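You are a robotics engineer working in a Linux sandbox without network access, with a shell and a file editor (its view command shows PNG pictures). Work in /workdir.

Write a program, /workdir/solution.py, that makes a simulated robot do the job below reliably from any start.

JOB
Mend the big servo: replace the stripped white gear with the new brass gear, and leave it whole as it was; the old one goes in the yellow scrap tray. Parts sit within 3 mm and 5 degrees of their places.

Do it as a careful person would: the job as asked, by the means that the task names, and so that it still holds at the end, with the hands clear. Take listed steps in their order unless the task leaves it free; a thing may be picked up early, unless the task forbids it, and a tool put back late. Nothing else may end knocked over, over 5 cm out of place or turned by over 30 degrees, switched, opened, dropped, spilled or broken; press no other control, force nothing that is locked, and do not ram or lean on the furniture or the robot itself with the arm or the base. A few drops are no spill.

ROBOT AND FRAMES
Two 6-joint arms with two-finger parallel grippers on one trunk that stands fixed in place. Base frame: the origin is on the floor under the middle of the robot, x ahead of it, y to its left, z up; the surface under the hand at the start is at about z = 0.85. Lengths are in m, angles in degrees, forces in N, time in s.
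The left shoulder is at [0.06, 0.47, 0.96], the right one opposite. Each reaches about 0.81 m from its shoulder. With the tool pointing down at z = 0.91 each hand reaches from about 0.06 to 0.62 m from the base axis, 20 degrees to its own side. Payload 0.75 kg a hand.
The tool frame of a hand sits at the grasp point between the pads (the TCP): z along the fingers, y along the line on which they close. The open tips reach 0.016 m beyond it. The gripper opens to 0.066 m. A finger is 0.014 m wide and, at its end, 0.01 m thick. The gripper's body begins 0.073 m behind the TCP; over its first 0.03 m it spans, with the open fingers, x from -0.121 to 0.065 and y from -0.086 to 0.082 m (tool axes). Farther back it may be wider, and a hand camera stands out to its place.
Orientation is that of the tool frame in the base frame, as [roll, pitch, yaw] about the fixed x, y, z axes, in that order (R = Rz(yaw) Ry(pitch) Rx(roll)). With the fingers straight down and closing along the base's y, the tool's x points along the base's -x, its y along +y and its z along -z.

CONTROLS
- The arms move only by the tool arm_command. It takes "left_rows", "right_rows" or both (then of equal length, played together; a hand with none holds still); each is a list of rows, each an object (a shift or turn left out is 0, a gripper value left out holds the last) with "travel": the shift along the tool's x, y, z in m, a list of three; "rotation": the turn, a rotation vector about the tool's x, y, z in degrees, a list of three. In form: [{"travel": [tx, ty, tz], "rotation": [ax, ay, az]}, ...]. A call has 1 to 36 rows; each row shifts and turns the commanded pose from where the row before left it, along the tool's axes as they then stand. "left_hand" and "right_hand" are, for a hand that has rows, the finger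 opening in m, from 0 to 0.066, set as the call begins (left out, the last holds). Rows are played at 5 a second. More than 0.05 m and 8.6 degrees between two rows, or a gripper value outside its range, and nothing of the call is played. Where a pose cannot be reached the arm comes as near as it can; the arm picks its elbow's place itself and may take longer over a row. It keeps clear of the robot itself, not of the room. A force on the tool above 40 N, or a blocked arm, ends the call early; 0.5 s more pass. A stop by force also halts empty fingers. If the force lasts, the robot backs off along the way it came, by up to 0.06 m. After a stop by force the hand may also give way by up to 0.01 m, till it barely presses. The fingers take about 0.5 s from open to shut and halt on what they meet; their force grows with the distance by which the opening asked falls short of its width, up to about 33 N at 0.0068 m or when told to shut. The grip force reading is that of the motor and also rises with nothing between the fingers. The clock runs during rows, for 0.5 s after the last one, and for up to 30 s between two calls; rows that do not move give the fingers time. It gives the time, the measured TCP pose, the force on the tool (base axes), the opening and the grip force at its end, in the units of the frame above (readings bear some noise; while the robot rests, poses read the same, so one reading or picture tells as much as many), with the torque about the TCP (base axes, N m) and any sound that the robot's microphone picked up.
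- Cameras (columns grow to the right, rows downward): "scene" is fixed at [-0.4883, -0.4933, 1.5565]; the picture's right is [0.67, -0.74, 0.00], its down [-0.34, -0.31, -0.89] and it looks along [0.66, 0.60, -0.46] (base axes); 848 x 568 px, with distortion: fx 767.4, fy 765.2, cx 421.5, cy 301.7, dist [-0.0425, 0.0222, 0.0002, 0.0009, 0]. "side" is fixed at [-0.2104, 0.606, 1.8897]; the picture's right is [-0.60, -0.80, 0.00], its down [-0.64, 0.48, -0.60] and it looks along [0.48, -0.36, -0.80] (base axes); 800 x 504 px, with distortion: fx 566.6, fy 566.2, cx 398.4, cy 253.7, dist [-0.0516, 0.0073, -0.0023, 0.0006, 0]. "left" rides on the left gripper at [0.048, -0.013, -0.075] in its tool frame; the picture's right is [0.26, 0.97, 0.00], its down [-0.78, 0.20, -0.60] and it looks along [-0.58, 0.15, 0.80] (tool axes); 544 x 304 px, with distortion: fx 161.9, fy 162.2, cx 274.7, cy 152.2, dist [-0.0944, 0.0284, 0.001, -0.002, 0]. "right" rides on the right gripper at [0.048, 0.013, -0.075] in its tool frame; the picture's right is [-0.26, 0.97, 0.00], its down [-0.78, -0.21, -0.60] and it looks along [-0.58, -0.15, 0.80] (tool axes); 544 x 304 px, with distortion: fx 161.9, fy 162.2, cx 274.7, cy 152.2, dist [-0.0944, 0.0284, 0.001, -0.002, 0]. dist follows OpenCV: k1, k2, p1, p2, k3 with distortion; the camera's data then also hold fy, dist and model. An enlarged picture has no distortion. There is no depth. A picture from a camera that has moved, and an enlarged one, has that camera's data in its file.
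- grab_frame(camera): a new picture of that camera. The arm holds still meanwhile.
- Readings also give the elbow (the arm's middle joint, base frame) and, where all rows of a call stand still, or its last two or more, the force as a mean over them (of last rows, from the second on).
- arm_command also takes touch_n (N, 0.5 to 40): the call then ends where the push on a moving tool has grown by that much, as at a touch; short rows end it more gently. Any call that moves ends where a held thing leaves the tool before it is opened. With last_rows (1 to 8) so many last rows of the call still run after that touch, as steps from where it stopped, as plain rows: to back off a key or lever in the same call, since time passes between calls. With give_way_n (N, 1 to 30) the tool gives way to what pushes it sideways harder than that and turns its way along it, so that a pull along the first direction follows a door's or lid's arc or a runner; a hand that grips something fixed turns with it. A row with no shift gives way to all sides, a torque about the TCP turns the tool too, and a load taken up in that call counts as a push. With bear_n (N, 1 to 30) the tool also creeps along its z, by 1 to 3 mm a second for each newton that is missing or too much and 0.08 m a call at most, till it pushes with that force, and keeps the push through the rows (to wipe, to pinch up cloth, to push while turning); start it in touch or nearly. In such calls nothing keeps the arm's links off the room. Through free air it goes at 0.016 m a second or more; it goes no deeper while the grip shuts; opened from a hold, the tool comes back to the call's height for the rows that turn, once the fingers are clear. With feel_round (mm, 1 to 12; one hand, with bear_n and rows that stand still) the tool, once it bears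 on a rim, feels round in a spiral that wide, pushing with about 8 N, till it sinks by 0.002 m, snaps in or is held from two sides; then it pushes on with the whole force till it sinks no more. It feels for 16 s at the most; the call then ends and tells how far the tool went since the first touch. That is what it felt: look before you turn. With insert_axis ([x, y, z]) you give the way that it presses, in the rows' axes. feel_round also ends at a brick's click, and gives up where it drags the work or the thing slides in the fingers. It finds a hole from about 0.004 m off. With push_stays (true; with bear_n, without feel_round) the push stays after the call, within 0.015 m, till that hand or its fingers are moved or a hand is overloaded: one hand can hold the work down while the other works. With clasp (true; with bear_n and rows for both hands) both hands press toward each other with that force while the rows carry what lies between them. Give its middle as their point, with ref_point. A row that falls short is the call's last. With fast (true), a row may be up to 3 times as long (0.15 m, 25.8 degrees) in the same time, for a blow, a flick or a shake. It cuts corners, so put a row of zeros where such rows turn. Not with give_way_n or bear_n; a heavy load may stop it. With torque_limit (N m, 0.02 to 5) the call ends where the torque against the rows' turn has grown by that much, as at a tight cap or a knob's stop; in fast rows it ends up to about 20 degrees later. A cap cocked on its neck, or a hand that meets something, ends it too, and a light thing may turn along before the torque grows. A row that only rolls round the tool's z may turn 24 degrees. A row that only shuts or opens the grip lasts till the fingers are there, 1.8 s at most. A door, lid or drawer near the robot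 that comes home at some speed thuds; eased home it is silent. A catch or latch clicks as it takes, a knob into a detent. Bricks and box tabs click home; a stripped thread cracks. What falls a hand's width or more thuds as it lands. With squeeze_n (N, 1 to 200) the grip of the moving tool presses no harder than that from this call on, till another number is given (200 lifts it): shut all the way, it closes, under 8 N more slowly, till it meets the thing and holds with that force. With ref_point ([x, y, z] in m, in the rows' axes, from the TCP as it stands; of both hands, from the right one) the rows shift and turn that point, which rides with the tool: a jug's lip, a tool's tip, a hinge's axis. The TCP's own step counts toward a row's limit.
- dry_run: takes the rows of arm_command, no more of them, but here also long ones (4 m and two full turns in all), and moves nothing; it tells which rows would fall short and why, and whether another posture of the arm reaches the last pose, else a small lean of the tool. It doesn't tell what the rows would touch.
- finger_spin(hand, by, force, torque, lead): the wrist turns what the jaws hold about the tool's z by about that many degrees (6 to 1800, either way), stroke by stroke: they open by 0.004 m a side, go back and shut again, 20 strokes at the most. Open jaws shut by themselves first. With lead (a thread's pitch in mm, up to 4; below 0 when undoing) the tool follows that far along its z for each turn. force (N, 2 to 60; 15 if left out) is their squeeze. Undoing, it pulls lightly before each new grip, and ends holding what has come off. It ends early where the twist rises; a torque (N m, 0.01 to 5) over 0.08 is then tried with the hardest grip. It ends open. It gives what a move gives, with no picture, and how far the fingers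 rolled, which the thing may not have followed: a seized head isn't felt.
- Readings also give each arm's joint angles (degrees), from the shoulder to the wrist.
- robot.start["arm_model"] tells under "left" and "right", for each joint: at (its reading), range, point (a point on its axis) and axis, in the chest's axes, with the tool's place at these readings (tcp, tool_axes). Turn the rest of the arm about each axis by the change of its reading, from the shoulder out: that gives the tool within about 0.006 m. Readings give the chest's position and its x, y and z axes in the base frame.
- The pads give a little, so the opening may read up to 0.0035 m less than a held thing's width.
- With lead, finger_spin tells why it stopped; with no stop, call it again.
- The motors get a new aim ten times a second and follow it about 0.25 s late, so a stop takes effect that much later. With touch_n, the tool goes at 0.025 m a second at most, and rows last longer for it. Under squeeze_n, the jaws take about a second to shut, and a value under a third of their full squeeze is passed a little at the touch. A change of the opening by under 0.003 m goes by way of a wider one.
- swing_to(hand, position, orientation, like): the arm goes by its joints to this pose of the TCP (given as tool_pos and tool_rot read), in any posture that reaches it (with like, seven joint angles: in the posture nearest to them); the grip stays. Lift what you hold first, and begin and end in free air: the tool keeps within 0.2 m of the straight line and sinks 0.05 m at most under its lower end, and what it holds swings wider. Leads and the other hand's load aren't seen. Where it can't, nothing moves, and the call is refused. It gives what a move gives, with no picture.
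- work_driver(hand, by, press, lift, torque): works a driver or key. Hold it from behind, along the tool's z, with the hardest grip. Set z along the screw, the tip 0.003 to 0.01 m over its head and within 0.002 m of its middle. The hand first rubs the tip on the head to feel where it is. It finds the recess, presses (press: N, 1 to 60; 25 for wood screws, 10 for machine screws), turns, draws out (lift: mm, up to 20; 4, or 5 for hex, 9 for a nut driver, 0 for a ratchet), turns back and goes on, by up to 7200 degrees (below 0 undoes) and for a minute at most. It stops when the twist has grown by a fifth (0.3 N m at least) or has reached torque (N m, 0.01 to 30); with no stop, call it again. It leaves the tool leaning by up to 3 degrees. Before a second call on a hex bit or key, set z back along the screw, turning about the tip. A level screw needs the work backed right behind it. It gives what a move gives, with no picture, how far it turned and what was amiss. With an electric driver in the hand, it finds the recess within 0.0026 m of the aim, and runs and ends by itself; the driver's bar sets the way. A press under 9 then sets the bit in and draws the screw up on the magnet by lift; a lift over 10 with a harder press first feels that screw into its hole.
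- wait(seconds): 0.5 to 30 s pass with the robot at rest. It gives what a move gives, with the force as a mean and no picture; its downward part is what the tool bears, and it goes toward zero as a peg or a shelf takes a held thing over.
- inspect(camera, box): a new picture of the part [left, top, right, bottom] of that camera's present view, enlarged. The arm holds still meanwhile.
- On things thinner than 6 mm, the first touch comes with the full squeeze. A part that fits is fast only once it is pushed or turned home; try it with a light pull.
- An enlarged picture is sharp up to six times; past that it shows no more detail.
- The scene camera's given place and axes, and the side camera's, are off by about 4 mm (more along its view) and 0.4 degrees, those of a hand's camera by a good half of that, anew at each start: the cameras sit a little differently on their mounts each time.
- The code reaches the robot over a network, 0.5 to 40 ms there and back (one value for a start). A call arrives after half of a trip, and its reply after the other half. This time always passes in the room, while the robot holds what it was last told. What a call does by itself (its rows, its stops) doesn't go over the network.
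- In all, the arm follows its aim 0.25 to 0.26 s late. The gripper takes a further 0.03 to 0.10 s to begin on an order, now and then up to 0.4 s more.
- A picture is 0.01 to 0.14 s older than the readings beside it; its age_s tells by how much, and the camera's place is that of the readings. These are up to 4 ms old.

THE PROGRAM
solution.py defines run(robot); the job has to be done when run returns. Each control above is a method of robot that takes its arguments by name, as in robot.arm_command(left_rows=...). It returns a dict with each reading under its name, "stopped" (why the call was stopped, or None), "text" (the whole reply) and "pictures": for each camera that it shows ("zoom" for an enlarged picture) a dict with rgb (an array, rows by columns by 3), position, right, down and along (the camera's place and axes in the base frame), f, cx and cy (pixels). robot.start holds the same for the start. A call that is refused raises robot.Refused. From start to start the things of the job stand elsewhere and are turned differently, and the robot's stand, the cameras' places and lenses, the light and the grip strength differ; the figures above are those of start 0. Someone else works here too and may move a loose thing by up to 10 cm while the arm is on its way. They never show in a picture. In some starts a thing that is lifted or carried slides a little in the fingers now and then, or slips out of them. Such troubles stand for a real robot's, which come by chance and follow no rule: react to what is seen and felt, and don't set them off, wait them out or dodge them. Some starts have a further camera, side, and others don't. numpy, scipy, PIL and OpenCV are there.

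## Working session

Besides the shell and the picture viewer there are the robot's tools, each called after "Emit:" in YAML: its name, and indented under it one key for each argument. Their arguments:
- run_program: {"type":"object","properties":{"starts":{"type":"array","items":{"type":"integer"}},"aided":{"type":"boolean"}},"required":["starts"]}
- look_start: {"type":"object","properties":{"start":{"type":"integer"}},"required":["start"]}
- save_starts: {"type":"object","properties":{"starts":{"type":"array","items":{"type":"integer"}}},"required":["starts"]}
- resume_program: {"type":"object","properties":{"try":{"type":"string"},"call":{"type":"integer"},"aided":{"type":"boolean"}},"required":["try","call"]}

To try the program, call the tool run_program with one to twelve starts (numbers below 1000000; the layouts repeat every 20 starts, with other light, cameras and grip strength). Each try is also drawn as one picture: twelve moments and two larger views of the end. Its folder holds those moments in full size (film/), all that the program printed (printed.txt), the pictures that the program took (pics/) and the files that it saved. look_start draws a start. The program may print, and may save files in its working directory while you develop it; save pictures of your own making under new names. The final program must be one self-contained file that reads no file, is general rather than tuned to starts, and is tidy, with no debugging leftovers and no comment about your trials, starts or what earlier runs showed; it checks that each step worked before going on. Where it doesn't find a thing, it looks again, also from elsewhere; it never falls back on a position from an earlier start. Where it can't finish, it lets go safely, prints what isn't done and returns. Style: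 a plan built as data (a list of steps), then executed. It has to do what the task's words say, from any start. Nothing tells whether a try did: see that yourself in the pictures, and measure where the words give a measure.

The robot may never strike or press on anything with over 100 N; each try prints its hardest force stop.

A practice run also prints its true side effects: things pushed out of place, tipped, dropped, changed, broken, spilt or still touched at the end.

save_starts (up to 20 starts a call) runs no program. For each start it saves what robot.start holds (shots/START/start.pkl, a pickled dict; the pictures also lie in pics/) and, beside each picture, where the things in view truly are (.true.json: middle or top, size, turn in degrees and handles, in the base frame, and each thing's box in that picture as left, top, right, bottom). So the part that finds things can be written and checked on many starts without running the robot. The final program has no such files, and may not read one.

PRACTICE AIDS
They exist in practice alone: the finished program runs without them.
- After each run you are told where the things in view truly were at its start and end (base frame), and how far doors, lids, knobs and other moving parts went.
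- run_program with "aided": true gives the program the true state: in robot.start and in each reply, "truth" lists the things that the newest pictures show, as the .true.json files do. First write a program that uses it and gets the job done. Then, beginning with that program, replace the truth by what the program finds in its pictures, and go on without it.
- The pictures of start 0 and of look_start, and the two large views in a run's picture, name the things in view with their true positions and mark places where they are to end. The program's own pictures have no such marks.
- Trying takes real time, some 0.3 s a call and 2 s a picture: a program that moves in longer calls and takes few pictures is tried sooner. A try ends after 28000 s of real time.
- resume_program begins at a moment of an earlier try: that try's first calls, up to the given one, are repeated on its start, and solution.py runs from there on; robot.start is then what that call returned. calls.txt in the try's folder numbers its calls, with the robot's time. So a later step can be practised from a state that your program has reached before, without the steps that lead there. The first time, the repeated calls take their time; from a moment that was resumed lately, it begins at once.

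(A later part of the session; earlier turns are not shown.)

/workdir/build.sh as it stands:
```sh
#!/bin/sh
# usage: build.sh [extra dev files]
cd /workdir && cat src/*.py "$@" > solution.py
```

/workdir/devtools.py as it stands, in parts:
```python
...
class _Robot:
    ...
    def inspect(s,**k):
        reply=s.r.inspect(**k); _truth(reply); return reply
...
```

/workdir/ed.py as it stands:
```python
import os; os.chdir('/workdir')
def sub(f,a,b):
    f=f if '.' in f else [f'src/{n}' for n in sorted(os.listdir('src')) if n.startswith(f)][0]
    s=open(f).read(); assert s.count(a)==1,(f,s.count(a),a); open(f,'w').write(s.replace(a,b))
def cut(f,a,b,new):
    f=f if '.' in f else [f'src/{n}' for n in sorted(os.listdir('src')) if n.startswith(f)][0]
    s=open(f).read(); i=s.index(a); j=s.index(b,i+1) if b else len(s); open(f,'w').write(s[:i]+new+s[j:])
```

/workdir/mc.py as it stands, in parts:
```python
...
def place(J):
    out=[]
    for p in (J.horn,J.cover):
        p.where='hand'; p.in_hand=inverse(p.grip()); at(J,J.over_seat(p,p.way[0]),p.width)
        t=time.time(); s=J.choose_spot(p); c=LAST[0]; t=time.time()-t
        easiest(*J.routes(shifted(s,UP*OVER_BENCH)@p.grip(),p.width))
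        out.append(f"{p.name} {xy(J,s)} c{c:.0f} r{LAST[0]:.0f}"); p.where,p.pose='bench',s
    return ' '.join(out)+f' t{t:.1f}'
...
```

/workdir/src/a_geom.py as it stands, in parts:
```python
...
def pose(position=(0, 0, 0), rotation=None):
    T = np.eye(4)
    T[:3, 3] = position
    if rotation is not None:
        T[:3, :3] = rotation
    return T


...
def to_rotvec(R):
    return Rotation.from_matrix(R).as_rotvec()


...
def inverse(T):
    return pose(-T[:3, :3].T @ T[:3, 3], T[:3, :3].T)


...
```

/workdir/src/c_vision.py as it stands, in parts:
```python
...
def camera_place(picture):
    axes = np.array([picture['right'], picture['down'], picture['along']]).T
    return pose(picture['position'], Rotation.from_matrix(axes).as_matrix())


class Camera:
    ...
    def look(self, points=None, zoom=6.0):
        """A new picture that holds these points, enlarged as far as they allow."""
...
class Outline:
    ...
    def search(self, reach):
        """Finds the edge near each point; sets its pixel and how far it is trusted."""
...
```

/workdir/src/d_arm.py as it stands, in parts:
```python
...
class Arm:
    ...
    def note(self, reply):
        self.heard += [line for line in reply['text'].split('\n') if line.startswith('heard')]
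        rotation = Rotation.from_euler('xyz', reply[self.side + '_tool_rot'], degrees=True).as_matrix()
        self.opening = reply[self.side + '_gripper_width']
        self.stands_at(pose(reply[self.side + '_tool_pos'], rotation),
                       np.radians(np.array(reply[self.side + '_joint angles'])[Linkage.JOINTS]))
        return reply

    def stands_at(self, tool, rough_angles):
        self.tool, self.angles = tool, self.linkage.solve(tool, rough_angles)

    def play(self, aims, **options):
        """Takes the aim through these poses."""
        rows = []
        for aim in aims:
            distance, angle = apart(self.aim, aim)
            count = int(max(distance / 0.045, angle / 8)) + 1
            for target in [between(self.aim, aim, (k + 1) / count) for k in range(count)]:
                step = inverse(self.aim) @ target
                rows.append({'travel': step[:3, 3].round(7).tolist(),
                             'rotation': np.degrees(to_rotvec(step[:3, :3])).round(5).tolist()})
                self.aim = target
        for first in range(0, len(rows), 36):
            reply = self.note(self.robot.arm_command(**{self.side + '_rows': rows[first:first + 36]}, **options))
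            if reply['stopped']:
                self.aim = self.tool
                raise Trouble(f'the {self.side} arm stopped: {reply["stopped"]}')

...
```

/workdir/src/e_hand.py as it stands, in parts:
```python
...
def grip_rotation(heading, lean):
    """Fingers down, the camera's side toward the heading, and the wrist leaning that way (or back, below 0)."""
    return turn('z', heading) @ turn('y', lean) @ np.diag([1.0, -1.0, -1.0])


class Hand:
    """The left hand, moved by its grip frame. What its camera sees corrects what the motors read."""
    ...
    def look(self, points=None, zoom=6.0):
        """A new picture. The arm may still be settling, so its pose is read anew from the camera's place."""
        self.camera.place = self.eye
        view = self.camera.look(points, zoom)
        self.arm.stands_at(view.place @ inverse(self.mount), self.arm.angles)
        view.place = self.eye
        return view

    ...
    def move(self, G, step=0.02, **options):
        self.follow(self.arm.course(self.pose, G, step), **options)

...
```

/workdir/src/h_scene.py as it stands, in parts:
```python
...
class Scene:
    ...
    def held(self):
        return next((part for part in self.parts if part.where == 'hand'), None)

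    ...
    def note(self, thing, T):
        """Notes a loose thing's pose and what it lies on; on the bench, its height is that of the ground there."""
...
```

```bash
cd /workdir && grep -n -B22 -m1 "STOPPED" runs/034_start203/log.txt | sed -e 's/  */ /g' | cut -c1-170
```

```text
154- easiest 35 #6/12
155- ~ miss [-0.0 0.7 7.6] dz60 sag [ 0.0 -0.4 -0.4 -0.1 -0.0 0.1] w [-1.0 1.0 -1.0 1.0 1.0 -1.0] F [-13.5, 12.5, -7.0]
156- TRUE stripped white gear [ 0.0 1.0 8.0] yaw -90.0 tilt 0
157- #34 servo 0.96 n285 h0 d [ 4.4 -1.3 -0.2] [ 1.3 -0.1 0.1] 
158- ~ miss [ 1.6 -0.1 5.8] dz-37 sag [ 0.1 -0.2 -0.2 -0.2 -0.2 0.2] w [ 1.0 1.0 1.0 -1.0 -1.0 1.0] F [1.9, -1.1, 5.9]
159- ~ miss [ 0.5 0.2 2.3] dz-6 sag [ 0.2 0.0 -0.3 -0.3 -0.0 0.2] w [ 1.0 1.0 1.0 -1.0 -1.0 1.0] F [5.0, -3.4, 5.9]
160- #35 servo 0.95 n283 h0 d [ 0.1 0.3 0.5] [-0.1 0.1 -0.2] 
161- ~ miss [-1.1 -0.8 1.7] dz-16 sag [ 0.0 0.2 -0.4 -0.1 -0.0 0.1] w [ 1.0 1.0 1.0 1.0 -1.0 -1.0] F [3.4, -2.5, 6.6]
162- ~ miss [-1.2 -0.6 0.2] dz-2 sag [ 0.0 0.2 -0.4 -0.2 -0.0 0.2] w [-1.0 1.0 1.0 1.0 -1.0 -1.0] F [0.2, -1.1, 5.1]
163- ~ miss [ 0.4 1.4 -1.6] dz-0 sag [ 0.0 0.2 -0.6 -0.1 0.0 0.0] w [-1.0 1.0 0.4 -1.0 -1.0 0.0] F [-7.4, 8.7, 0.7]
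164- ~ miss [ 1.3 -0.9 0.1] dz2 sag [ 0.0 0.1 -0.4 -0.1 0.0 0.1] w [ 0.9 1.0 -0.9 1.0 -0.7 -0.8] F [-15.0, 15.1, -3.7]
165- ~ miss [ 0.8 -1.3 0.1] dz-0 sag [ 0.0 0.0 -0.2 -0.0 0.1 0.1] w [ 0.9 -1.0 1.0 1.0 -0.7 -0.8] F [9.8, -8.8, 0.7]
166- ~ miss [-0.2 -0.7 -0.9] dz-0 sag [-0.0 -0.1 -0.2 -0.1 0.1 0.1] w [-1.0 -1.0 1.0 1.0 -0.7 -0.8] F [11.8, -11.2, -0.1]
167- #36 servo 0.92 n258 h0 d [-0.3 0.1 -0.1] [-0.0 0.0 -0.2] 
168- #37 white 0.70 n189 h17 d [ 0.1 0.6 0.7] [-0.6 -0.1 -0.0] at [ 0.1 1.7 1.0] [-0.6 -0.1 -0.0]
169- @held white gear w25.0 grip [ 0.9 -0.3 2.0] [ 0.2 0.4 -0.2] off [ 0.1 0.6 0.7] [-0.6 -0.1 -0.0] F [14.9, -15.2, 2.8]
170- > lift white gear t=141
171- ~ miss [-0.3 -0.9 -0.9] dz3 sag [-0.0 -0.2 -0.1 -0.1 0.1 0.1] w [-1.0 -1.0 -1.0 0.8 1.0 -0.6] F [-3.6, 2.1, -8.6]
172- ~ miss [-0.5 -0.5 -3.4] dz4 sag [-0.1 -0.3 -0.1 -0.1 0.1 0.2] w [-1.0 -1.0 -1.0 -1.0 1.0 -0.4] F [-1.3, -1.8, -10.6]
173- ~ miss [-0.3 -0.4 -5.5] dz6 sag [-0.1 -0.5 -0.2 -0.2 0.3 0.2] w [-1.0 -1.0 -1.0 -1.0 1.0 1.0] F [5.5, -7.5, -9.8]
174- ~ miss [-0.4 -0.6 -6.0] dz8 sag [-0.1 -0.8 -0.2 -0.3 0.3 0.3] w [-1.0 -1.0 -1.0 -1.0 1.0 1.0] F [1.8, -4.4, -12.9]
175- ~ miss [ 0.4 1.8 -2.6] dz9 sag [ 0.0 -1.0 -0.0 -0.3 -0.0 0.2] w [-1.0 -1.0 -1.0 -1.0 1.0 1.0] F [1.5, -2.0, -8.1]
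176: STOPPED stopped in row 2 (left hand): the held thing left the tool; the commanded pose is now the measured one
```

```bash
cd /workdir && sed -n 433,492p runs/034_start206/log.txt | sed -e 's/  */ /g' -e 's/ w \[[^]]*\]//' -e 's/ sag .*//' -e 's/ F .*//' | cut -c1-150; sed -n 1,14p runs/034_start206/log.txt | cut -c1-150
```

```text
 > put_on horn t=319
 > travel [ 0.2 -21.8 55.2] h-90 l10 t=319
 easiest 10 #6/12
 ~ miss [-0.6 -0.1 -1.1] dz69
 #117 servo 0.97 n307 h0 d [ 0.1 -0.1 -0.8] [ 0.5 -0.0 0.4] 
 #118 horn 0.94 n258 h80 d [ 0.1 0.0 0.2] [-0.1 -0.2 -0.1] at [ -0.8 -20.2 48.5] [-0.5 0.3 -0.6]
 @held horn w30.5 grip [ 1.8 -0.2 0.4] [-0.2 0.0 0.2] off [-0.8 -1.2 22.0] [-0.5 0.3 -0.6]
 ~ miss [ 0.0 -0.3 3.0] dz-7
 ~ miss [-0.5 -0.2 0.5] dz-3
 #119 servo 0.98 n349 h0 d [-0.1 0.2 0.3] [ 0.0 0.0 -0.0] 
 #120 horn 0.95 n263 h80 d [-0.1 -0.1 0.0] [ 0.0 0.0 -0.0] at [ -0.2 -20.4 42.2] [-0.0 0.1 0.0]
 @held horn w30.5 grip [ 1.8 -0.2 0.4] [-0.2 0.0 0.2] off [-0.2 -1.4 15.7] [-0.0 0.1 0.0]
 > engage horn [ 0.0 0.0 0.0] t=326
 ~ miss [ 0.6 0.3 2.2] dz-5
 ~ miss [-0.9 -0.0 -0.2] dz-2
 ~ miss [-0.1 0.6 2.0] dz0
 ~ miss [ 0.1 0.7 0.2] dz-2
 ~ miss [-0.2 -0.1 -1.0] dz-0
 #121 servo 0.96 n348 h0 d [-0.5 -0.2 -0.1] [ 0.0 0.0 -0.0] 
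 #122 horn 0.95 n262 h80 d [ 0.1 -0.0 0.0] [-0.0 0.1 0.0] at [ 0.1 -20.3 36.4] [-0.0 0.3 -0.1]
 @held horn w30.5 grip [ 1.8 -0.2 0.4] [-0.2 0.0 0.3] off [ 0.1 -1.3 9.9] [-0.0 0.3 -0.1]
 ~ miss [ 0.8 0.1 -1.2] dz1
 ~ miss [ 0.0 0.8 -1.5] dz1
 ~ miss [-0.3 0.8 -1.4] dz2
 ~ miss [-0.5 -0.1 -1.3] dz1
 ~ miss [-0.2 -0.2 -1.0] dz1
 ~ miss [ 0.5 -0.6 1.0] dz-2
 #123 servo 0.95 n349 h0 d [ 0.2 -0.1 0.1] [ 0.0 0.0 -0.0] 
 #124 horn 0.95 n261 h80 d [-0.1 0.0 0.0] [ 0.0 -0.0 0.0] at [ 0.4 -20.7 35.1] [-0.1 -0.3 -0.1]
 @held horn w30.5 grip [ 1.8 -0.2 0.4] [-0.2 0.0 0.3] off [ 0.4 -1.7 8.6] [-0.1 -0.3 -0.1]
 ~ miss [-0.2 -0.3 1.8] dz-2
 #125 servo 0.95 n343 h0 d [-0.0 0.0 0.0] [ 0.0 -0.0 -0.0] 
 #126 horn 0.94 n259 h80 d [ 0.0 -0.0 0.1] [-0.0 0.0 0.0] at [ -0.0 -20.6 35.2] [-0.1 -0.2 -0.1]
 @held horn w30.5 grip [ 1.8 -0.2 0.4] [-0.2 0.0 0.3] off [-0.0 -1.6 8.7] [-0.1 -0.2 -0.1]
 ~ miss [-0.2 -0.4 1.8] dz-2
 #127 servo 0.95 n342 h0 d [-0.0 -0.2 0.1] [ 0.0 0.0 -0.0] 
 #128 horn 0.95 n261 h80 d [-0.0 0.1 0.0] [ 0.0 -0.0 -0.0] at [ -0.0 -20.5 35.2] [-0.1 -0.2 -0.0]
 @held horn w30.5 grip [ 1.8 -0.2 0.4] [-0.2 0.0 0.3] off [-0.0 -1.5 8.7] [-0.1 -0.2 -0.0]
 ~ miss [-0.2 0.1 1.6] dz-2
 #129 servo 0.95 n342 h0 d [-0.0 0.1 0.0] [ 0.0 -0.0 -0.0] 
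 #130 horn 0.95 n263 h80 d [-0.0 0.0 0.0] [-0.0 0.0 -0.0] at [ -0.2 -20.4 35.1] [-0.1 -0.1 -0.0]
 @held horn w30.5 grip [ 1.8 -0.2 0.4] [-0.2 0.0 0.3] off [-0.2 -1.4 8.6] [-0.1 -0.1 -0.0]
 ~ miss [-0.3 0.2 1.6] dz-2
 #131 servo 0.96 n346 h0 d [-0.2 0.2 0.1] [ 0.0 0.0 -0.0] 
 #132 horn 0.95 n261 h80 d [-0.0 0.0 0.0] [ 0.0 0.0 0.0] at [ -0.2 -20.3 35.1] [-0.1 -0.1 -0.0]
 @held horn w30.5 grip [ 1.8 -0.2 0.4] [-0.2 0.0 0.2] off [-0.2 -1.3 8.6] [-0.1 -0.1 -0.0]
 ~ miss [-0.1 0.1 1.7] dz-2
 #133 servo 0.94 n338 h0 d [ 0.2 -0.1 -0.0] [-0.0 -0.0 0.0] 
 #134 horn 0.94 n259 h80 d [-0.0 -0.0 0.0] [-0.0 0.0 0.0] at [ -0.4 -20.2 35.2] [-0.1 -0.1 -0.0]
 @held horn w30.5 grip [ 1.8 -0.2 0.4] [-0.2 0.0 0.3] off [-0.4 -1.2 8.7] [-0.1 -0.1 -0.0]
 ~ miss [ 0.0 -0.2 1.6] dz-2
 #135 servo 0.94 n337 h0 d [-0.1 0.4 -0.1] [-0.0 -0.0 -0.0] 
 #136 horn 0.94 n259 h80 d [-0.4 0.4 -0.0] [ 0.1 0.1 -0.0] at [ -0.3 -20.2 35.2] [-0.1 0.0 0.2]
 @held horn w30.5 grip [ 1.8 -0.2 0.4] [-0.2 0.0 0.3] off [-0.3 -1.2 8.7] [-0.1 0.0 0.2]
 ~ miss [-0.2 -0.3 1.7] dz-2
 #137 servo 0.95 n335 h0 d [ 0.1 -0.1 -0.0] [-0.0 0.0 -0.0] 
 #138 horn 0.93 n257 h80 d [ 0.2 -0.3 0.1] [ 0.0 0.0 0.0] at [ -0.1 -20.5 35.2] [-0.1 0.0 0.3]
 @held horn w30.5 grip [ 1.8 -0.2 0.4] [-0.2 0.0 0.3] off [-0.1 -1.5 8.7] [-0.1 0.0 0.3]
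 > engage horn [ 0.0 0.0 0.0] t=351
 ~ miss [-1.9 1.5 -2.6] dz2
 TRUE black gear cover [  0.0   0.0  12.0] yaw -90.0 tilt 0
 TRUE red servo horn [  0.0 -19.0  34.0] yaw -90.0 tilt 0
 TRUE big servo leaflet [  44.0  390.0   83.0] yaw -90.0 tilt 0
 TRUE wire cutters handle [247.0   4.0 -44.0] yaw None tilt None
 TRUE wire cutters [248.0 -28.0 -45.0] yaw -21.0 tilt 0
 TRUE aa battery [  65.0 -420.0  -43.0] yaw -77.0 tilt 0
 TRUE camera tripod [400.0 -18.0 215.0] yaw -39.0 tilt 0
 TRUE yellow scrap tray [ -10.0 -230.0  -38.0] yaw -90.0 tilt 0
 > find_servo t=0
  ~ miss [-0.7 -0.8 -1.8] dz57 sag [-0.1  0.1 -0.3 -0.0  0.2 -0.1] w [ 0.0  1.0 -1.0  0.0  1.0  0.0] F [-10.1, 6.8, -11.1]
  ~ miss [ 0.1 -0.8 -0.6] dz2 sag [-0.1 -0.0 -0.3 -0.1  0.2 -0.2] w [ 0.0  1.0 -1.0  0.0  1.0  0.0] F [-9.3, 7.7, -11.0]
  > spot_servo side 0.85 t=4
   TRUE new brass gear [ 76.0  99.0 -42.0] yaw 177.0 tilt 0
   #1 servo 0.89 n505 h0 d [-4.2 -0.9 -2.2] [-0.1  0.4  0.0] 
```

```bash
cd /workdir && sed -n 300,306p runs/034_start206/calls.txt | cut -c1-300; python3 - <<'E'
import re,glob,numpy as np,pickle
np.set_printoptions(precision=1,suppress=True,sign=' ',floatmode='fixed')
for f in sorted(glob.glob('/workdir/runs/03[124]*/log.txt')):
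    L=open(f).read().split('\n'); out=[]
    for name,entry in (('brass',19),('cover',12),('horn',8)):
        I=[i for i,l in enumerate(L) if f'> engage {name}' in l]
        if not I: continue
        V=[]
        for l in L[I[0]+1:]:
            if '> ' in l: break
            m=re.search(r'@held.*off \[([^]]*)\]',l)
            if m: V.append([float(x) for x in m[1].split()])
        V=np.array(V); V=V[V[:,2]>entry+0.3] if (V[:,2]>entry+0.3).any() else V[:1]
        out.append(f'{name} {V[:,:2].mean(0)} x{len(I)}')
    print(f.split('/')[-2][4:],*out)
s=pickle.load(open('/workdir/shots/6/start.pkl','rb')); print({k:v for k,v in s['pictures']['left'].items() if k!='rgb'}, s['left_tool_pos'], s['left_tool_rot'])
E
```

```text
300 338.0 s inspect
301 339.3 s arm_command
302 339.3 s inspect
303 339.9 s inspect
304 341.2 s arm_command
305 341.2 s inspect
306 341.8 s inspect
start160 brass [-0.4 -0.8] x1 cover [-1.0  0.1] x2 horn [-0.1 -0.1] x1
start161 brass [-0.5 -1.3] x1 cover [-0.2  0.2] x1 horn [-0.2 -0.4] x1
start162 brass [ 0.8 -1.3] x2 cover [-1.1 -1.1] x1 horn [-0.6 -0.4] x1
start163 brass [ 0.5 -0.8] x1 cover [-0.1 -0.8] x1 horn [-0.8 -0.5] x1
start164 brass [-0.2 -0.8] x1 cover [-0.6 -0.8] x1 horn [-0.7 -0.5] x1
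start165 brass [-0.2 -1.1] x1 cover [ 0.2 -0.6] x1 horn [-0.5  0.3] x6
start166 brass [-0.9 -0.1] x2 cover [-1.1  1.1] x1 horn [ 0.4 -0.6] x2
start167 brass [-1.4 -0.7] x1 cover [ 1.1  1.9] x2 horn [ 0.4  1.0] x1
start168 brass [-0.2  0.6] x1 cover [ 1.6  0.1] x1 horn [ 1.1  0.1] x1
start169 brass [-0.6  0.1] x2 cover [ 0.1  0.9] x1 horn [-0.5  1.2] x1
start170 brass [ 1.4  0.3] x1 cover [ 0.9 -1.4] x2 horn [ 0.9 -1.2] x1
start171 brass [ 0.1  0.8] x1 cover [ 0.6 -0.8] x1 horn [ 1.4 -1.0] x11
start165 brass [-1.1 -1.3] x1 cover [-0.8  0.0] x1 horn [-1.2  0.7] x1
start171
start172 brass [-0.9  0.8] x1 cover [ 0.7  0.5] x1 horn [ 1.2  0.5] x1
start173 brass [-0.1  0.2] x1 cover [ 0.7  0.0] x1 horn [ 0.7  0.1] x2
start174 brass [-1.0 -0.2] x1 cover [ 0.3  0.9] x2 horn [ 0.0  0.9] x1
start175 brass [-0.3 -0.2] x1 cover [-0.9  0.4] x1 horn [-0.2  0.6] x1
start176 brass [-1.0  0.3] x1 cover [ 0.2  0.7] x1 horn [ 0.8  1.3] x1
start177 brass [ 0.9  0.8] x1 cover [ 0.6 -0.5] x1 horn [ 0.7 -0.3] x1
start178 brass [-0.4  0.2] x1 cover [ 0.1  0.4] x1 horn [ 0.0  0.8] x1
start179 brass [ 0.6  0.3] x1 cover [ 0.2 -0.8] x1 horn [ 0.5 -0.6] x2
start189 brass [ 1.4  0.0] x1 cover [ 1.0 -0.9] x1 horn [ 1.3 -1.1] x1
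start193 brass [ 0.5  0.6] x1 cover [ 1.7  0.0] x1 horn [ 1.1 -0.4] x6
start200 brass [ 0.0 -0.3] x1 cover [ 0.1  0.5] x1 horn [-0.2  0.2] x1
start201 brass [ 0.6  0.4] x1 cover [ 0.2 -1.1] x1 horn [ 0.4 -1.7] x1
start202 brass [ 0.1  1.6] x1 cover [ 0.9  0.1] x1 horn [ 1.1  0.4] x1
start203 brass [-0.4  0.5] x1 cover [ 2.4  0.0] x1 horn [ 0.8 -0.1] x1
start204 brass [-1.1 -0.2] x1 cover [-0.3  1.1] x1 horn [-0.5  1.4] x1
start205 brass [-0.2 -0.0] x1 cover [ 0.0  0.8] x1 horn [ 0.2  1.7] x1
start206 brass [ 0.7  0.0] x1 cover [ 0.3 -0.7] x1 horn [-0.1 -1.4] x4
start207 brass [ 0.1 -1.1] x1 cover [-0.8 -0.3] x1 horn [-1.0 -0.9] x1
start208 brass [-1.1 -0.8] x1 cover [ 0.1  1.2] x1 horn [-0.5  1.3] x1
start209 brass [ 0.1 -1.4] x1 cover [-0.7  0.1] x1 horn [-1.0 -0.4] x1
start210 brass [-0.9 -0.9] x1 cover [ 0.7  0.9] x1 horn [-0.4  1.7] x1
start211
{'position': array([ 0.3,  0.3,  1.2]), 'right': array([-0.3,  1.0,  0.0]), 'down': array([ 0.8,  0.2,  0.6]), 'along': array([ 0.6,  0.2, -0.8]), 'f': 161.9, 'cx': 274.7, 'cy': 152.2, 'fy': 162.2, 'dist': array([-0.1,  0.0,  0.0, -0.0,  0.0]), 'model': 'radial', 'age_s': 0.041} [0.3585, 0.3596, 1.1269] [179.9, -0.5, -180.0]
```

```bash
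cd /workdir; cat > t.py <<'E'


def run(robot):
    np.set_printoptions(precision=2,suppress=True,linewidth=200,sign=' ',floatmode='fixed')
    hand=Hand(robot); arm=hand.arm
    r=robot.inspect(camera='left',box=[0,0,544,304]); print(list(r), r['text'][:300]); print({k:np.round(v,6).tolist() for k,v in r['pictures']['zoom'].items() if k in('position','along')})
    r=robot.grab_frame(camera='left'); print(list(r))
    for heading,lean in ((180,0),(180,20),(90,0),(90,20),(30,0),(270,0),(270,-10)):
        hand.move(pose([0.30,0.25,1.1],grip_rotation(heading,lean)))
        out=[]
        for k in range(2):
            if k: arm.note(robot.wait(seconds=2))
            P=camera_place(robot.inspect(camera='left',box=[0,0,544,304])['pictures']['zoom'])@inverse(hand.mount)
            out.append(f'{(P[:3,3]-arm.tool[:3,3])*1000} {np.degrees(to_rotvec(P[:3,:3]@arm.tool[:3,:3].T))}')
        print(heading,lean,*out)
E
./build.sh t.py
```

```text
(no output)
```

Emit:
run_program:
  starts: [206,210]
  aided: true

```text
start 206: the program ran to its end; ended at 41 s after 31 calls; force stops 0; side effects: none; picture: runs/035_start206/film.png
truly, at the start (base frame, m): new brass gear middle [0.431, 0.279, 0.858], turned 177.0 degrees; black gear cover middle [0.355, 0.18, 0.912], turned -90.0 degrees; red servo horn middle [0.355, 0.161, 0.934], turned -90.0 degrees; scrap tray top [0.345, -0.05, 0.854], turned -90.0 degrees; big servo leaflet middle [0.399, 0.57, 0.983], turned -90.0 degrees; wire cutters handle middle [0.602, 0.184, 0.856], turned to -0.0 degrees (shut 0.0, open 22.0); wire cutters middle [0.603, 0.152, 0.855], turned -21.0 degrees; aa battery middle [0.42, -0.24, 0.857], turned -77.0 degrees; camera tripod middle [0.755, 0.162, 1.115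], turned -39.0 degrees; yellow scrap tray middle [0.345, -0.05, 0.862], turned -90.0 degrees
truly, at the end (base frame, m): new brass gear middle [0.431, 0.279, 0.858], turned 177.0 degrees; black gear cover middle [0.355, 0.18, 0.912], turned -90.0 degrees; red servo horn middle [0.355, 0.161, 0.934], turned -90.0 degrees; scrap tray top [0.345, -0.05, 0.854], turned -90.0 degrees; big servo leaflet middle [0.399, 0.57, 0.983], turned -90.0 degrees; aa battery middle [0.42, -0.24, 0.857], turned -77.0 degrees; yellow scrap tray middle [0.345, -0.05, 0.862], turned -90.0 degrees; wire cutters middle [0.603, 0.152, 0.855], turned -21.0 degrees; wire cutters handle middle [0.602, 0.184, 0.856], turned to -0.0 degrees (shut 0.0, open 22.0); camera tripod middle [0.755, 0.162, 1.115], turned -39.0 degrees
truly, parts that move: wire cutters handle turns from 0 (shut) to 22 (open) degrees: -0 at the start, -0 to -0 on the way, -0 at the end
['stopped', 'text', '0.95 times; it has an f, cx and cy of its own', 'truth', 'pictures'] 0.95 times; it has an f, cx and cy of its own
{'position': [0.2811, 0.2985, 1.1742], 'along': [0.5689, 0.1551, -0.8076]}
['stopped', 'text', 'taken', 'truth', 'pictures']
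180 0 [ 0.06 -0.23 -0.09] [ 0.01  0.01 -0.01] [ 0.02 -0.29 -0.06] [-0.01 -0.02  0.05]
180 20 [ 0.05 -0.17 -0.06] [-0.00 -0.03  0.05] [ 0.07 -0.27 -0.04] [-0.07 -0.04 -0.01]
90 0 [ 0.71  0.17  0.21] [-0.03  0.05  0.04] [ 0.74  0.15  0.13] [-0.05  0.11  0.01]
90 20 [ 0.92 -0.22 -0.10] [-0.08  0.07 -0.02] [ 0.94 -0.22 -0.08] [ 0.01  0.09  0.01]
30 0 [ 1.37 -0.61  0.37] [-0.00  0.11  0.05] [ 1.37 -0.58  0.36] [ 0.01  0.10  0.02]
270 0 [ 0.14 -1.15  0.33] [ 0.17  0.05 -0.04] [ 0.06 -1.18  0.31] [ 0.14  0.04 -0.05]
270 -10 [ 0.10 -1.44  0.50] [ 0.09  0.04  0.00] [ 0.14 -1.47  0.50] [ 0.08  0.07  0.03]

start 210: the program ran to its end; ended at 41 s after 31 calls; force stops 0; side effects: none; picture: runs/035_start210/film.png
truly, at the start (base frame, m): new brass gear middle [0.428, -0.024, 0.858], turned 38.0 degrees; black gear cover middle [0.355, 0.13, 0.912], turned -90.0 degrees; red servo horn middle [0.355, 0.111, 0.934], turned -90.0 degrees; scrap tray top [0.345, -0.1, 0.854], turned -90.0 degrees; yellow scrap tray middle [0.345, -0.1, 0.862], turned -90.0 degrees; wire cutters middle [0.603, 0.102, 0.855], turned -21.0 degrees; aa battery middle [0.42, -0.29, 0.857], turned -77.0 degrees; wire cutters handle middle [0.602, 0.134, 0.856], turned to -0.0 degrees (shut 0.0, open 22.0); big servo leaflet middle [0.39, 0.502, 0.983], turned -92.0 degrees; camera tripod middle [0.755, 0.112, 1.115], turned -39.0 degrees
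truly, at the end (base frame, m): new brass gear middle [0.428, -0.024, 0.858], turned 38.0 degrees; black gear cover middle [0.355, 0.13, 0.912], turned -90.0 degrees; red servo horn middle [0.355, 0.111, 0.934], turned -90.0 degrees; scrap tray top [0.345, -0.1, 0.854], turned -90.0 degrees; yellow scrap tray middle [0.345, -0.1, 0.862], turned -90.0 degrees; big servo leaflet middle [0.39, 0.502, 0.983], turned -92.0 degrees; aa battery middle [0.42, -0.29, 0.857], turned -77.0 degrees; wire cutters middle [0.603, 0.102, 0.855], turned -21.0 degrees; wire cutters handle middle [0.602, 0.134, 0.856], turned to -0.0 degrees (shut 0.0, open 22.0); camera tripod middle [0.755, 0.112, 1.115], turned -39.0 degrees
truly, parts that move: wire cutters handle turns from 0 (shut) to 22 (open) degrees: -0 at the start, -0 to -0 on the way, -0 at the end
['stopped', 'text', '0.95 times; it has an f, cx and cy of its own', 'truth', 'pictures'] 0.95 times; it has an f, cx and cy of its own
{'position': [0.2676, 0.1488, 1.173], 'along': [0.5729, 0.1569, -0.8044]}
['stopped', 'text', 'taken', 'truth', 'pictures']
180 0 [ 0.18  0.03 -0.07] [ 0.04  0.00 -0.07] [ 0.22  0.09 -0.10] [-0.02  0.04 -0.05]
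180 20 [ 0.19 -0.07  0.40] [ 0.00  0.02 -0.02] [ 0.22 -0.10  0.43] [ 0.02 -0.00 -0.05]
90 0 [-1.12 -0.33 -0.38] [ 0.04 -0.08 -0.04] [-1.00 -0.42 -0.38] [ 0.05 -0.13  0.00]
90 20 [-1.06 -0.67  0.36] [ 0.07 -0.14  0.01] [-1.00 -0.71  0.43] [ 0.11 -0.16  0.05]
30 0 [-1.58  0.12 -0.12] [-0.00 -0.15  0.04] [-1.59  0.15 -0.13] [ 0.01 -0.16  0.02]
270 0 [-0.30  1.30 -0.14] [-0.07 -0.03  0.08] [-0.42  1.27 -0.19] [-0.10 -0.05 -0.05]
270 -10 [-0.26  1.11 -0.14] [-0.15 -0.07 -0.06] [-0.18  1.09 -0.25] [-0.17 -0.06 -0.04]
```

```bash
cd /workdir && cat > /tmp/e5.py <<'E'
import sys; sys.path.insert(0,'/workdir')
from ed import *
sub('d_arm','''        self.opening = reply[self.side + '_gripper_width']
''','''        self.opening, self.from_camera = reply[self.side + '_gripper_width'], None
''')
sub('d_arm','''    def play(self, aims''','''    def settle(self, camera):
        """Follows the arm as it settles after a reading, by how its camera's place changes from picture to picture."""
        if self.from_camera is None:
            self.from_camera = inverse(camera) @ self.tool
        self.stands_at(camera @ self.from_camera, self.angles)

    def play(self, aims''')
sub('e_hand','''        """A new picture. The arm may still be settling, so its pose is read anew from the camera's place."""
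        self.camera.place = self.eye
        view = self.camera.look(points, zoom)
        self.arm.stands_at(view.place @ inverse(self.mount), self.arm.angles)
''','''        """A new picture, with the camera's place as corrected."""
        self.camera.place = self.eye
        view = self.camera.look(points, zoom)
        self.arm.settle(view.place)
''')
E
python3 /tmp/e5.py && awk 'length>120' src/*.py; ./build.sh devtools.py
```

```text
(no output)
```

Emit:
run_program:
  starts: [211,206,171,193,165,212,213,214,215,216]
  aided: true

```text
start 211: the program ran to its end; ended at 325 s after 283 calls; force stops 0; side effects: none; picture: runs/036_start211/film.png
truly, at the start (base frame, m): new brass gear middle [0.493, 0.25, 0.858], turned 109.0 degrees; black gear cover middle [0.405, 0.18, 0.912], turned -90.0 degrees; red servo horn middle [0.405, 0.161, 0.934], turned -90.0 degrees; scrap tray top [0.395, -0.05, 0.854], turned -90.0 degrees; yellow scrap tray middle [0.395, -0.05, 0.862], turned -90.0 degrees; big servo leaflet middle [0.437, 0.567, 0.983], turned -92.0 degrees; aa battery middle [0.47, -0.24, 0.857], turned -77.0 degrees
truly, at the end (base frame, m): new brass gear middle [0.405, 0.181, 0.908], turned -18.0 degrees; black gear cover middle [0.405, 0.18, 0.912], turned -91.0 degrees; red servo horn middle [0.405, 0.161, 0.934], turned -91.0 degrees; stripped white gear middle [0.391, -0.048, 0.862], turned -56.0 degrees; scrap tray top [0.395, -0.05, 0.854], turned -90.0 degrees; yellow scrap tray middle [0.395, -0.05, 0.862], turned -90.0 degrees; wire cutters middle [0.653, 0.152, 0.855], turned -21.0 degrees; wire cutters handle middle [0.652, 0.184, 0.856], turned to -0.0 degrees (shut 0.0, open 22.0); big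 servo leaflet middle [0.437, 0.567, 0.983], turned -92.0 degrees; aa battery middle [0.47, -0.24, 0.857], turned -77.0 degrees; camera tripod middle [0.805, 0.162, 1.115], turned -39.0 degrees
truly, parts that move: wire cutters handle turns from 0 (shut) to 22 (open) degrees: -0 at the start, -0 to -0 on the way, -0 at the end
The servo is mended.

start 206: the program ran to its end; ended at 326 s after 291 calls; force stops 0; side effects: none; picture: runs/036_start206/film.png
truly, at the start (base frame, m): new brass gear middle [0.431, 0.279, 0.858], turned 177.0 degrees; black gear cover middle [0.355, 0.18, 0.912], turned -90.0 degrees; red servo horn middle [0.355, 0.161, 0.934], turned -90.0 degrees; scrap tray top [0.345, -0.05, 0.854], turned -90.0 degrees; big servo leaflet middle [0.399, 0.57, 0.983], turned -90.0 degrees; wire cutters handle middle [0.602, 0.184, 0.856], turned to -0.0 degrees (shut 0.0, open 22.0); wire cutters middle [0.603, 0.152, 0.855], turned -21.0 degrees; aa battery middle [0.42, -0.24, 0.857], turned -77.0 degrees; camera tripod middle [0.755, 0.162, 1.115], turned -39.0 degrees; yellow scrap tray middle [0.345, -0.05, 0.862], turned -90.0 degrees
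truly, at the end (base frame, m): new brass gear middle [0.355, 0.181, 0.908], turned -6.0 degrees; black gear cover middle [0.355, 0.18, 0.912], turned -90.0 degrees; red servo horn middle [0.355, 0.161, 0.934], turned -90.0 degrees; stripped white gear middle [0.345, -0.049, 0.862], turned -63.0 degrees; scrap tray top [0.345, -0.05, 0.854], turned -90.0 degrees; yellow scrap tray middle [0.345, -0.05, 0.862], turned -90.0 degrees; wire cutters middle [0.603, 0.152, 0.855], turned -21.0 degrees; wire cutters handle middle [0.602, 0.184, 0.856], turned to -0.0 degrees (shut 0.0, open 22.0); aa battery middle [0.42, -0.24, 0.857], turned -77.0 degrees; big servo leaflet middle [0.399, 0.57, 0.983], turned -90.0 degrees
truly, parts that move: wire cutters handle turns from 0 (shut) to 22 (open) degrees: -0 at the start, -0 to -0 on the way, -0 at the end
The servo is mended.

start 171: the program ran to its end; ended at 353 s after 288 calls; force stops 0; side effects: none; picture: runs/036_start171/film.png
truly, at the start (base frame, m): new brass gear middle [0.493, 0.25, 0.858], turned 109.0 degrees; black gear cover middle [0.405, 0.18, 0.912], turned -90.0 degrees; red servo horn middle [0.405, 0.161, 0.934], turned -90.0 degrees; scrap tray top [0.395, -0.05, 0.854], turned -90.0 degrees; yellow scrap tray middle [0.395, -0.05, 0.862], turned -90.0 degrees; aa battery middle [0.47, -0.24, 0.857], turned -77.0 degrees; big servo leaflet middle [0.437, 0.567, 0.983], turned -92.0 degrees
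truly, at the end (base frame, m): new brass gear middle [0.405, 0.181, 0.908], turned -18.0 degrees; black gear cover middle [0.405, 0.18, 0.912], turned -90.0 degrees; red servo horn middle [0.405, 0.161, 0.934], turned -91.0 degrees; stripped white gear middle [0.392, -0.047, 0.862], turned -57.0 degrees; scrap tray top [0.395, -0.05, 0.854], turned -90.0 degrees; yellow scrap tray middle [0.395, -0.05, 0.862], turned -90.0 degrees; wire cutters middle [0.653, 0.152, 0.855], turned -21.0 degrees; wire cutters handle middle [0.652, 0.184, 0.856], turned to -0.0 degrees (shut 0.0, open 22.0); big servo leaflet middle [0.437, 0.567, 0.983], turned -92.0 degrees; aa battery middle [0.47, -0.24, 0.857], turned -77.0 degrees; camera tripod middle [0.805, 0.162, 1.115], turned -39.0 degrees
truly, parts that move: wire cutters handle turns from 0 (shut) to 22 (open) degrees: -0 at the start, -0 to -0 on the way, -0 at the end
The servo is mended.

start 193: the program ran to its end; ended at 362 s after 282 calls; force stops 0; side effects: none; picture: runs/036_start193/film.png
truly, at the start (base frame, m): new brass gear middle [0.431, -0.05, 0.858], turned 19.0 degrees; black gear cover middle [0.455, 0.08, 0.912], turned -90.0 degrees; red servo horn middle [0.455, 0.061, 0.934], turned -90.0 degrees; scrap tray top [0.445, -0.15, 0.854], turned -90.0 degrees; yellow scrap tray middle [0.445, -0.15, 0.862], turned -90.0 degrees; big servo leaflet middle [0.47, 0.472, 0.983], turned -90.0 degrees; aa battery middle [0.52, -0.34, 0.857], turned -77.0 degrees
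truly, at the end (base frame, m): new brass gear middle [0.455, 0.081, 0.908], turned -5.0 degrees; black gear cover middle [0.455, 0.08, 0.912], turned -89.0 degrees; red servo horn middle [0.455, 0.061, 0.934], turned 31.0 degrees; stripped white gear middle [0.44, -0.143, 0.863], turned -102.0 degrees; scrap tray top [0.445, -0.15, 0.854], turned -90.0 degrees; yellow scrap tray middle [0.445, -0.15, 0.862], turned -90.0 degrees; wire cutters middle [0.703, 0.052, 0.855], turned -21.0 degrees; wire cutters handle middle [0.702, 0.084, 0.856], turned to -0.0 degrees (shut 0.0, open 22.0); aa battery middle [0.52, -0.34, 0.857], turned -77.0 degrees; big servo leaflet middle [0.47, 0.472, 0.983], turned -90.0 degrees
truly, parts that move: wire cutters handle turns from 0 (shut) to 22 (open) degrees: -0 at the start, -0 to -0 on the way, -0 at the end
Trying again: the horn is not where it was last seen.
The servo is mended.

start 165: the program ran to its end; ended at 306 s after 274 calls; force stops 0; side effects: none; picture: runs/036_start165/film.png
truly, at the start (base frame, m): new brass gear middle [0.391, 0.289, 0.858], turned 157.0 degrees; black gear cover middle [0.455, 0.23, 0.912], turned -90.0 degrees; red servo horn middle [0.455, 0.211, 0.934], turned -90.0 degrees; scrap tray top [0.445, 0.0, 0.854], turned -90.0 degrees; big servo leaflet middle [0.489, 0.611, 0.983], turned -93.0 degrees; yellow scrap tray middle [0.445, 0.0, 0.862], turned -90.0 degrees
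truly, at the end (base frame, m): new brass gear middle [0.455, 0.231, 0.908], turned 78.0 degrees; black gear cover middle [0.455, 0.23, 0.912], turned -90.0 degrees; red servo horn middle [0.455, 0.211, 0.934], turned -90.0 degrees; stripped white gear middle [0.449, 0.0, 0.863], turned -52.0 degrees; scrap tray top [0.445, 0.0, 0.854], turned -90.0 degrees; yellow scrap tray middle [0.445, 0.0, 0.862], turned -90.0 degrees; wire cutters middle [0.703, 0.202, 0.855], turned -21.0 degrees; wire cutters handle middle [0.702, 0.234, 0.856], turned to -0.0 degrees (shut 0.0, open 22.0); big servo leaflet middle [0.489, 0.611, 0.983], turned -93.0 degrees; camera tripod middle [0.855, 0.212, 1.115], turned -39.0 degrees
truly, parts that move: wire cutters handle turns from 0 (shut) to 22 (open) degrees: -0 at the start, -0 to -0 on the way, -0 at the end
The servo is mended.

start 212: the program ran to its end; ended at 314 s after 265 calls; force stops 0; side effects: none; picture: runs/036_start212/film.png
truly, at the start (base frame, m): new brass gear middle [0.437, 0.159, 0.858], turned 131.0 degrees; black gear cover middle [0.355, 0.13, 0.912], turned -90.0 degrees; red servo horn middle [0.355, 0.111, 0.934], turned -90.0 degrees; scrap tray top [0.345, -0.1, 0.854], turned -90.0 degrees; yellow scrap tray middle [0.345, -0.1, 0.862], turned -90.0 degrees; big servo leaflet middle [0.374, 0.494, 0.983], turned -93.0 degrees; aa battery middle [0.42, -0.29, 0.857], turned -77.0 degrees; wire cutters middle [0.603, 0.102, 0.855], turned -21.0 degrees; wire cutters handle middle [0.602, 0.134, 0.856], turned to -0.0 degrees (shut 0.0, open 22.0); camera tripod middle [0.755, 0.112, 1.115], turned -39.0 degrees
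truly, at the end (base frame, m): new brass gear middle [0.355, 0.131, 0.908], turned 54.0 degrees; black gear cover middle [0.355, 0.13, 0.912], turned -90.0 degrees; red servo horn middle [0.355, 0.111, 0.934], turned -90.0 degrees; stripped white gear middle [0.351, -0.094, 0.863], turned -119.0 degrees; scrap tray top [0.345, -0.1, 0.854], turned -90.0 degrees; yellow scrap tray middle [0.345, -0.1, 0.862], turned -90.0 degrees; aa battery middle [0.42, -0.29, 0.857], turned -77.0 degrees; wire cutters middle [0.603, 0.102, 0.855], turned -21.0 degrees; big servo leaflet middle [0.374, 0.494, 0.983], turned -93.0 degrees; wire cutters handle middle [0.602, 0.134, 0.856], turned to -0.0 degrees (shut 0.0, open 22.0); camera tripod middle [0.755, 0.112, 1.115], turned -39.0 degrees
truly, parts that move: wire cutters handle turns from 0 (shut) to 22 (open) degrees: -0 at the start, -0 to -0 on the way, -0 at the end
The servo is mended.

start 213: the program ran to its end; ended at 344 s after 191 calls; force stops 0; side effects: big servo cover on the floor; picture: runs/036_start213/film.png
truly, at the start (base frame, m): new brass gear middle [0.431, -0.05, 0.858], turned 19.0 degrees; black gear cover middle [0.455, 0.08, 0.912], turned -90.0 degrees; red servo horn middle [0.455, 0.061, 0.934], turned -90.0 degrees; scrap tray top [0.445, -0.15, 0.854], turned -90.0 degrees; yellow scrap tray middle [0.445, -0.15, 0.862], turned -90.0 degrees; aa battery middle [0.52, -0.34, 0.857], turned -77.0 degrees; big servo leaflet middle [0.47, 0.472, 0.983], turned -90.0 degrees
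truly, at the end (base frame, m): new brass gear middle [0.401, 0.106, 0.858], turned 115.0 degrees; black gear cover middle [0.391, -0.026, 0.019], turned -89.0 degrees; red servo horn middle [0.37, -0.012, 0.858], turned -89.0 degrees; stripped white gear middle [0.447, -0.132, 0.867], turned -145.0 degrees; scrap tray top [0.445, -0.15, 0.854], turned -90.0 degrees; yellow scrap tray middle [0.445, -0.15, 0.862], turned -90.0 degrees; wire cutters middle [0.703, 0.052, 0.855], turned -21.0 degrees; aa battery middle [0.52, -0.34, 0.857], turned -77.0 degrees; wire cutters handle middle [0.702, 0.084, 0.856], turned to -0.0 degrees (shut 0.0, open 22.0); big servo leaflet middle [0.47, 0.472, 0.983], turned -90.0 degrees
truly, parts that move: wire cutters handle turns from 0 (shut) to 22 (open) degrees: -0 at the start, -0 to -0 on the way, -0 at the end
Trying again: the brass gear has left the fingers.
Stopped: the brass gear was not found. Not done: fit the brass gear; put the cover back; put the horn back; take the hand away.

start 214: the program ran to its end; ended at 315 s after 274 calls; force stops 0; side effects: none; picture: runs/036_start214/film.png
truly, at the start (base frame, m): new brass gear middle [0.317, 0.264, 0.858], turned -158.0 degrees; black gear cover middle [0.405, 0.13, 0.912], turned -90.0 degrees; red servo horn middle [0.405, 0.111, 0.934], turned -90.0 degrees; scrap tray top [0.395, -0.1, 0.854], turned -90.0 degrees; yellow scrap tray middle [0.395, -0.1, 0.862], turned -90.0 degrees; big servo leaflet middle [0.449, 0.52, 0.983], turned -90.0 degrees; aa battery middle [0.47, -0.29, 0.857], turned -77.0 degrees; wire cutters handle middle [0.652, 0.134, 0.856], turned to -0.0 degrees (shut 0.0, open 22.0); wire cutters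 middle [0.653, 0.102, 0.855], turned -21.0 degrees; camera tripod middle [0.805, 0.112, 1.115], turned -39.0 degrees
truly, at the end (base frame, m): new brass gear middle [0.405, 0.131, 0.908], turned 30.0 degrees; black gear cover middle [0.405, 0.13, 0.912], turned -90.0 degrees; red servo horn middle [0.405, 0.111, 0.934], turned -90.0 degrees; stripped white gear middle [0.394, -0.104, 0.862], turned -59.0 degrees; scrap tray top [0.395, -0.1, 0.854], turned -90.0 degrees; yellow scrap tray middle [0.395, -0.1, 0.862], turned -90.0 degrees; wire cutters middle [0.653, 0.102, 0.855], turned -21.0 degrees; wire cutters handle middle [0.652, 0.134, 0.856], turned to -0.0 degrees (shut 0.0, open 22.0); aa battery middle [0.47, -0.29, 0.857], turned -77.0 degrees; big servo leaflet middle [0.449, 0.52, 0.983], turned -90.0 degrees; camera tripod middle [0.805, 0.112, 1.115], turned -39.0 degrees
truly, parts that move: wire cutters handle turns from 0 (shut) to 22 (open) degrees: -0 at the start, -0 to -0 on the way, -0 at the end
The servo is mended.

start 215: the program ran to its end; ended at 361 s after 297 calls; force stops 0; side effects: none; picture: runs/036_start215/film.png
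truly, at the start (base frame, m): new brass gear middle [0.354, 0.085, 0.858], turned 18.0 degrees; black gear cover middle [0.405, 0.08, 0.912], turned -90.0 degrees; red servo horn middle [0.405, 0.061, 0.934], turned -90.0 degrees; scrap tray top [0.395, -0.15, 0.854], turned -90.0 degrees; yellow scrap tray middle [0.395, -0.15, 0.862], turned -90.0 degrees; big servo leaflet middle [0.424, 0.442, 0.983], turned -94.0 degrees; aa battery middle [0.47, -0.34, 0.857], turned -77.0 degrees; wire cutters middle [0.653, 0.052, 0.855], turned -21.0 degrees; wire cutters handle middle [0.652, 0.084, 0.856], turned to -0.0 degrees (shut 0.0, open 22.0)
truly, at the end (base frame, m): new brass gear middle [0.405, 0.081, 0.908], turned -66.0 degrees; black gear cover middle [0.405, 0.08, 0.912], turned -90.0 degrees; red servo horn middle [0.405, 0.061, 0.934], turned -90.0 degrees; stripped white gear middle [0.396, -0.139, 0.862], turned -61.0 degrees; scrap tray top [0.395, -0.15, 0.854], turned -90.0 degrees; yellow scrap tray middle [0.395, -0.15, 0.862], turned -90.0 degrees; aa battery middle [0.47, -0.34, 0.857], turned -77.0 degrees; wire cutters middle [0.653, 0.052, 0.855], turned -21.0 degrees; big servo leaflet middle [0.424, 0.442, 0.983], turned -94.0 degrees; wire cutters handle middle [0.652, 0.084, 0.856], turned to -0.0 degrees (shut 0.0, open 22.0); camera tripod middle [0.805, 0.062, 1.115], turned -39.0 degrees
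truly, parts that move: wire cutters handle turns from 0 (shut) to 22 (open) degrees: -0 at the start, -0 to -0 on the way, -0 at the end
The servo is mended.

start 216: the program ran to its end; ended at 328 s after 281 calls; force stops 0; side effects: none; picture: runs/036_start216/film.png
truly, at the start (base frame, m): new brass gear middle [0.292, 0.043, 0.858], turned -93.0 degrees; black gear cover middle [0.305, 0.18, 0.912], turned -90.0 degrees; red servo horn middle [0.305, 0.161, 0.934], turned -90.0 degrees; scrap tray top [0.295, -0.05, 0.854], turned -90.0 degrees; big servo leaflet middle [0.32, 0.562, 0.983], turned -88.0 degrees; camera tripod middle [0.705, 0.162, 1.115], turned -39.0 degrees; wire cutters handle middle [0.552, 0.184, 0.856], turned to -0.0 degrees (shut 0.0, open 22.0); aa battery middle [0.37, -0.24, 0.857], turned -77.0 degrees; wire cutters middle [0.553, 0.152, 0.855], turned -21.0 degrees; tripod pan head middle [0.665, 0.194, 1.398], turned to -0.0 degrees (shut -180.0, open 180.0)
truly, at the end (base frame, m): new brass gear middle [0.305, 0.181, 0.908], turned -126.0 degrees; black gear cover middle [0.305, 0.18, 0.912], turned -91.0 degrees; red servo horn middle [0.305, 0.161, 0.934], turned -91.0 degrees; stripped white gear middle [0.294, -0.049, 0.862], turned -65.0 degrees; scrap tray top [0.295, -0.05, 0.854], turned -90.0 degrees; yellow scrap tray middle [0.295, -0.05, 0.862], turned -90.0 degrees; wire cutters middle [0.553, 0.152, 0.855], turned -21.0 degrees; aa battery middle [0.37, -0.24, 0.857], turned -77.0 degrees; wire cutters handle middle [0.552, 0.184, 0.856], turned to -0.0 degrees (shut 0.0, open 22.0); big servo leaflet middle [0.32, 0.562, 0.983], turned -88.0 degrees; camera tripod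 middle [0.705, 0.162, 1.115], turned -39.0 degrees
truly, parts that move: wire cutters handle turns from 0 (shut) to 22 (open) degrees: -0 at the start, -0 to -0 on the way, -0 at the end; tripod pan head turns from -180 (shut) to 180 (open) degrees: -0 at the start, -0 to -0 on the way, -0 at the end; tripod tilt handle turns from -40 (shut) to 80 (open) degrees: -0 at the start, -0 to -0 on the way, -0 at the end
The servo is mended.
```

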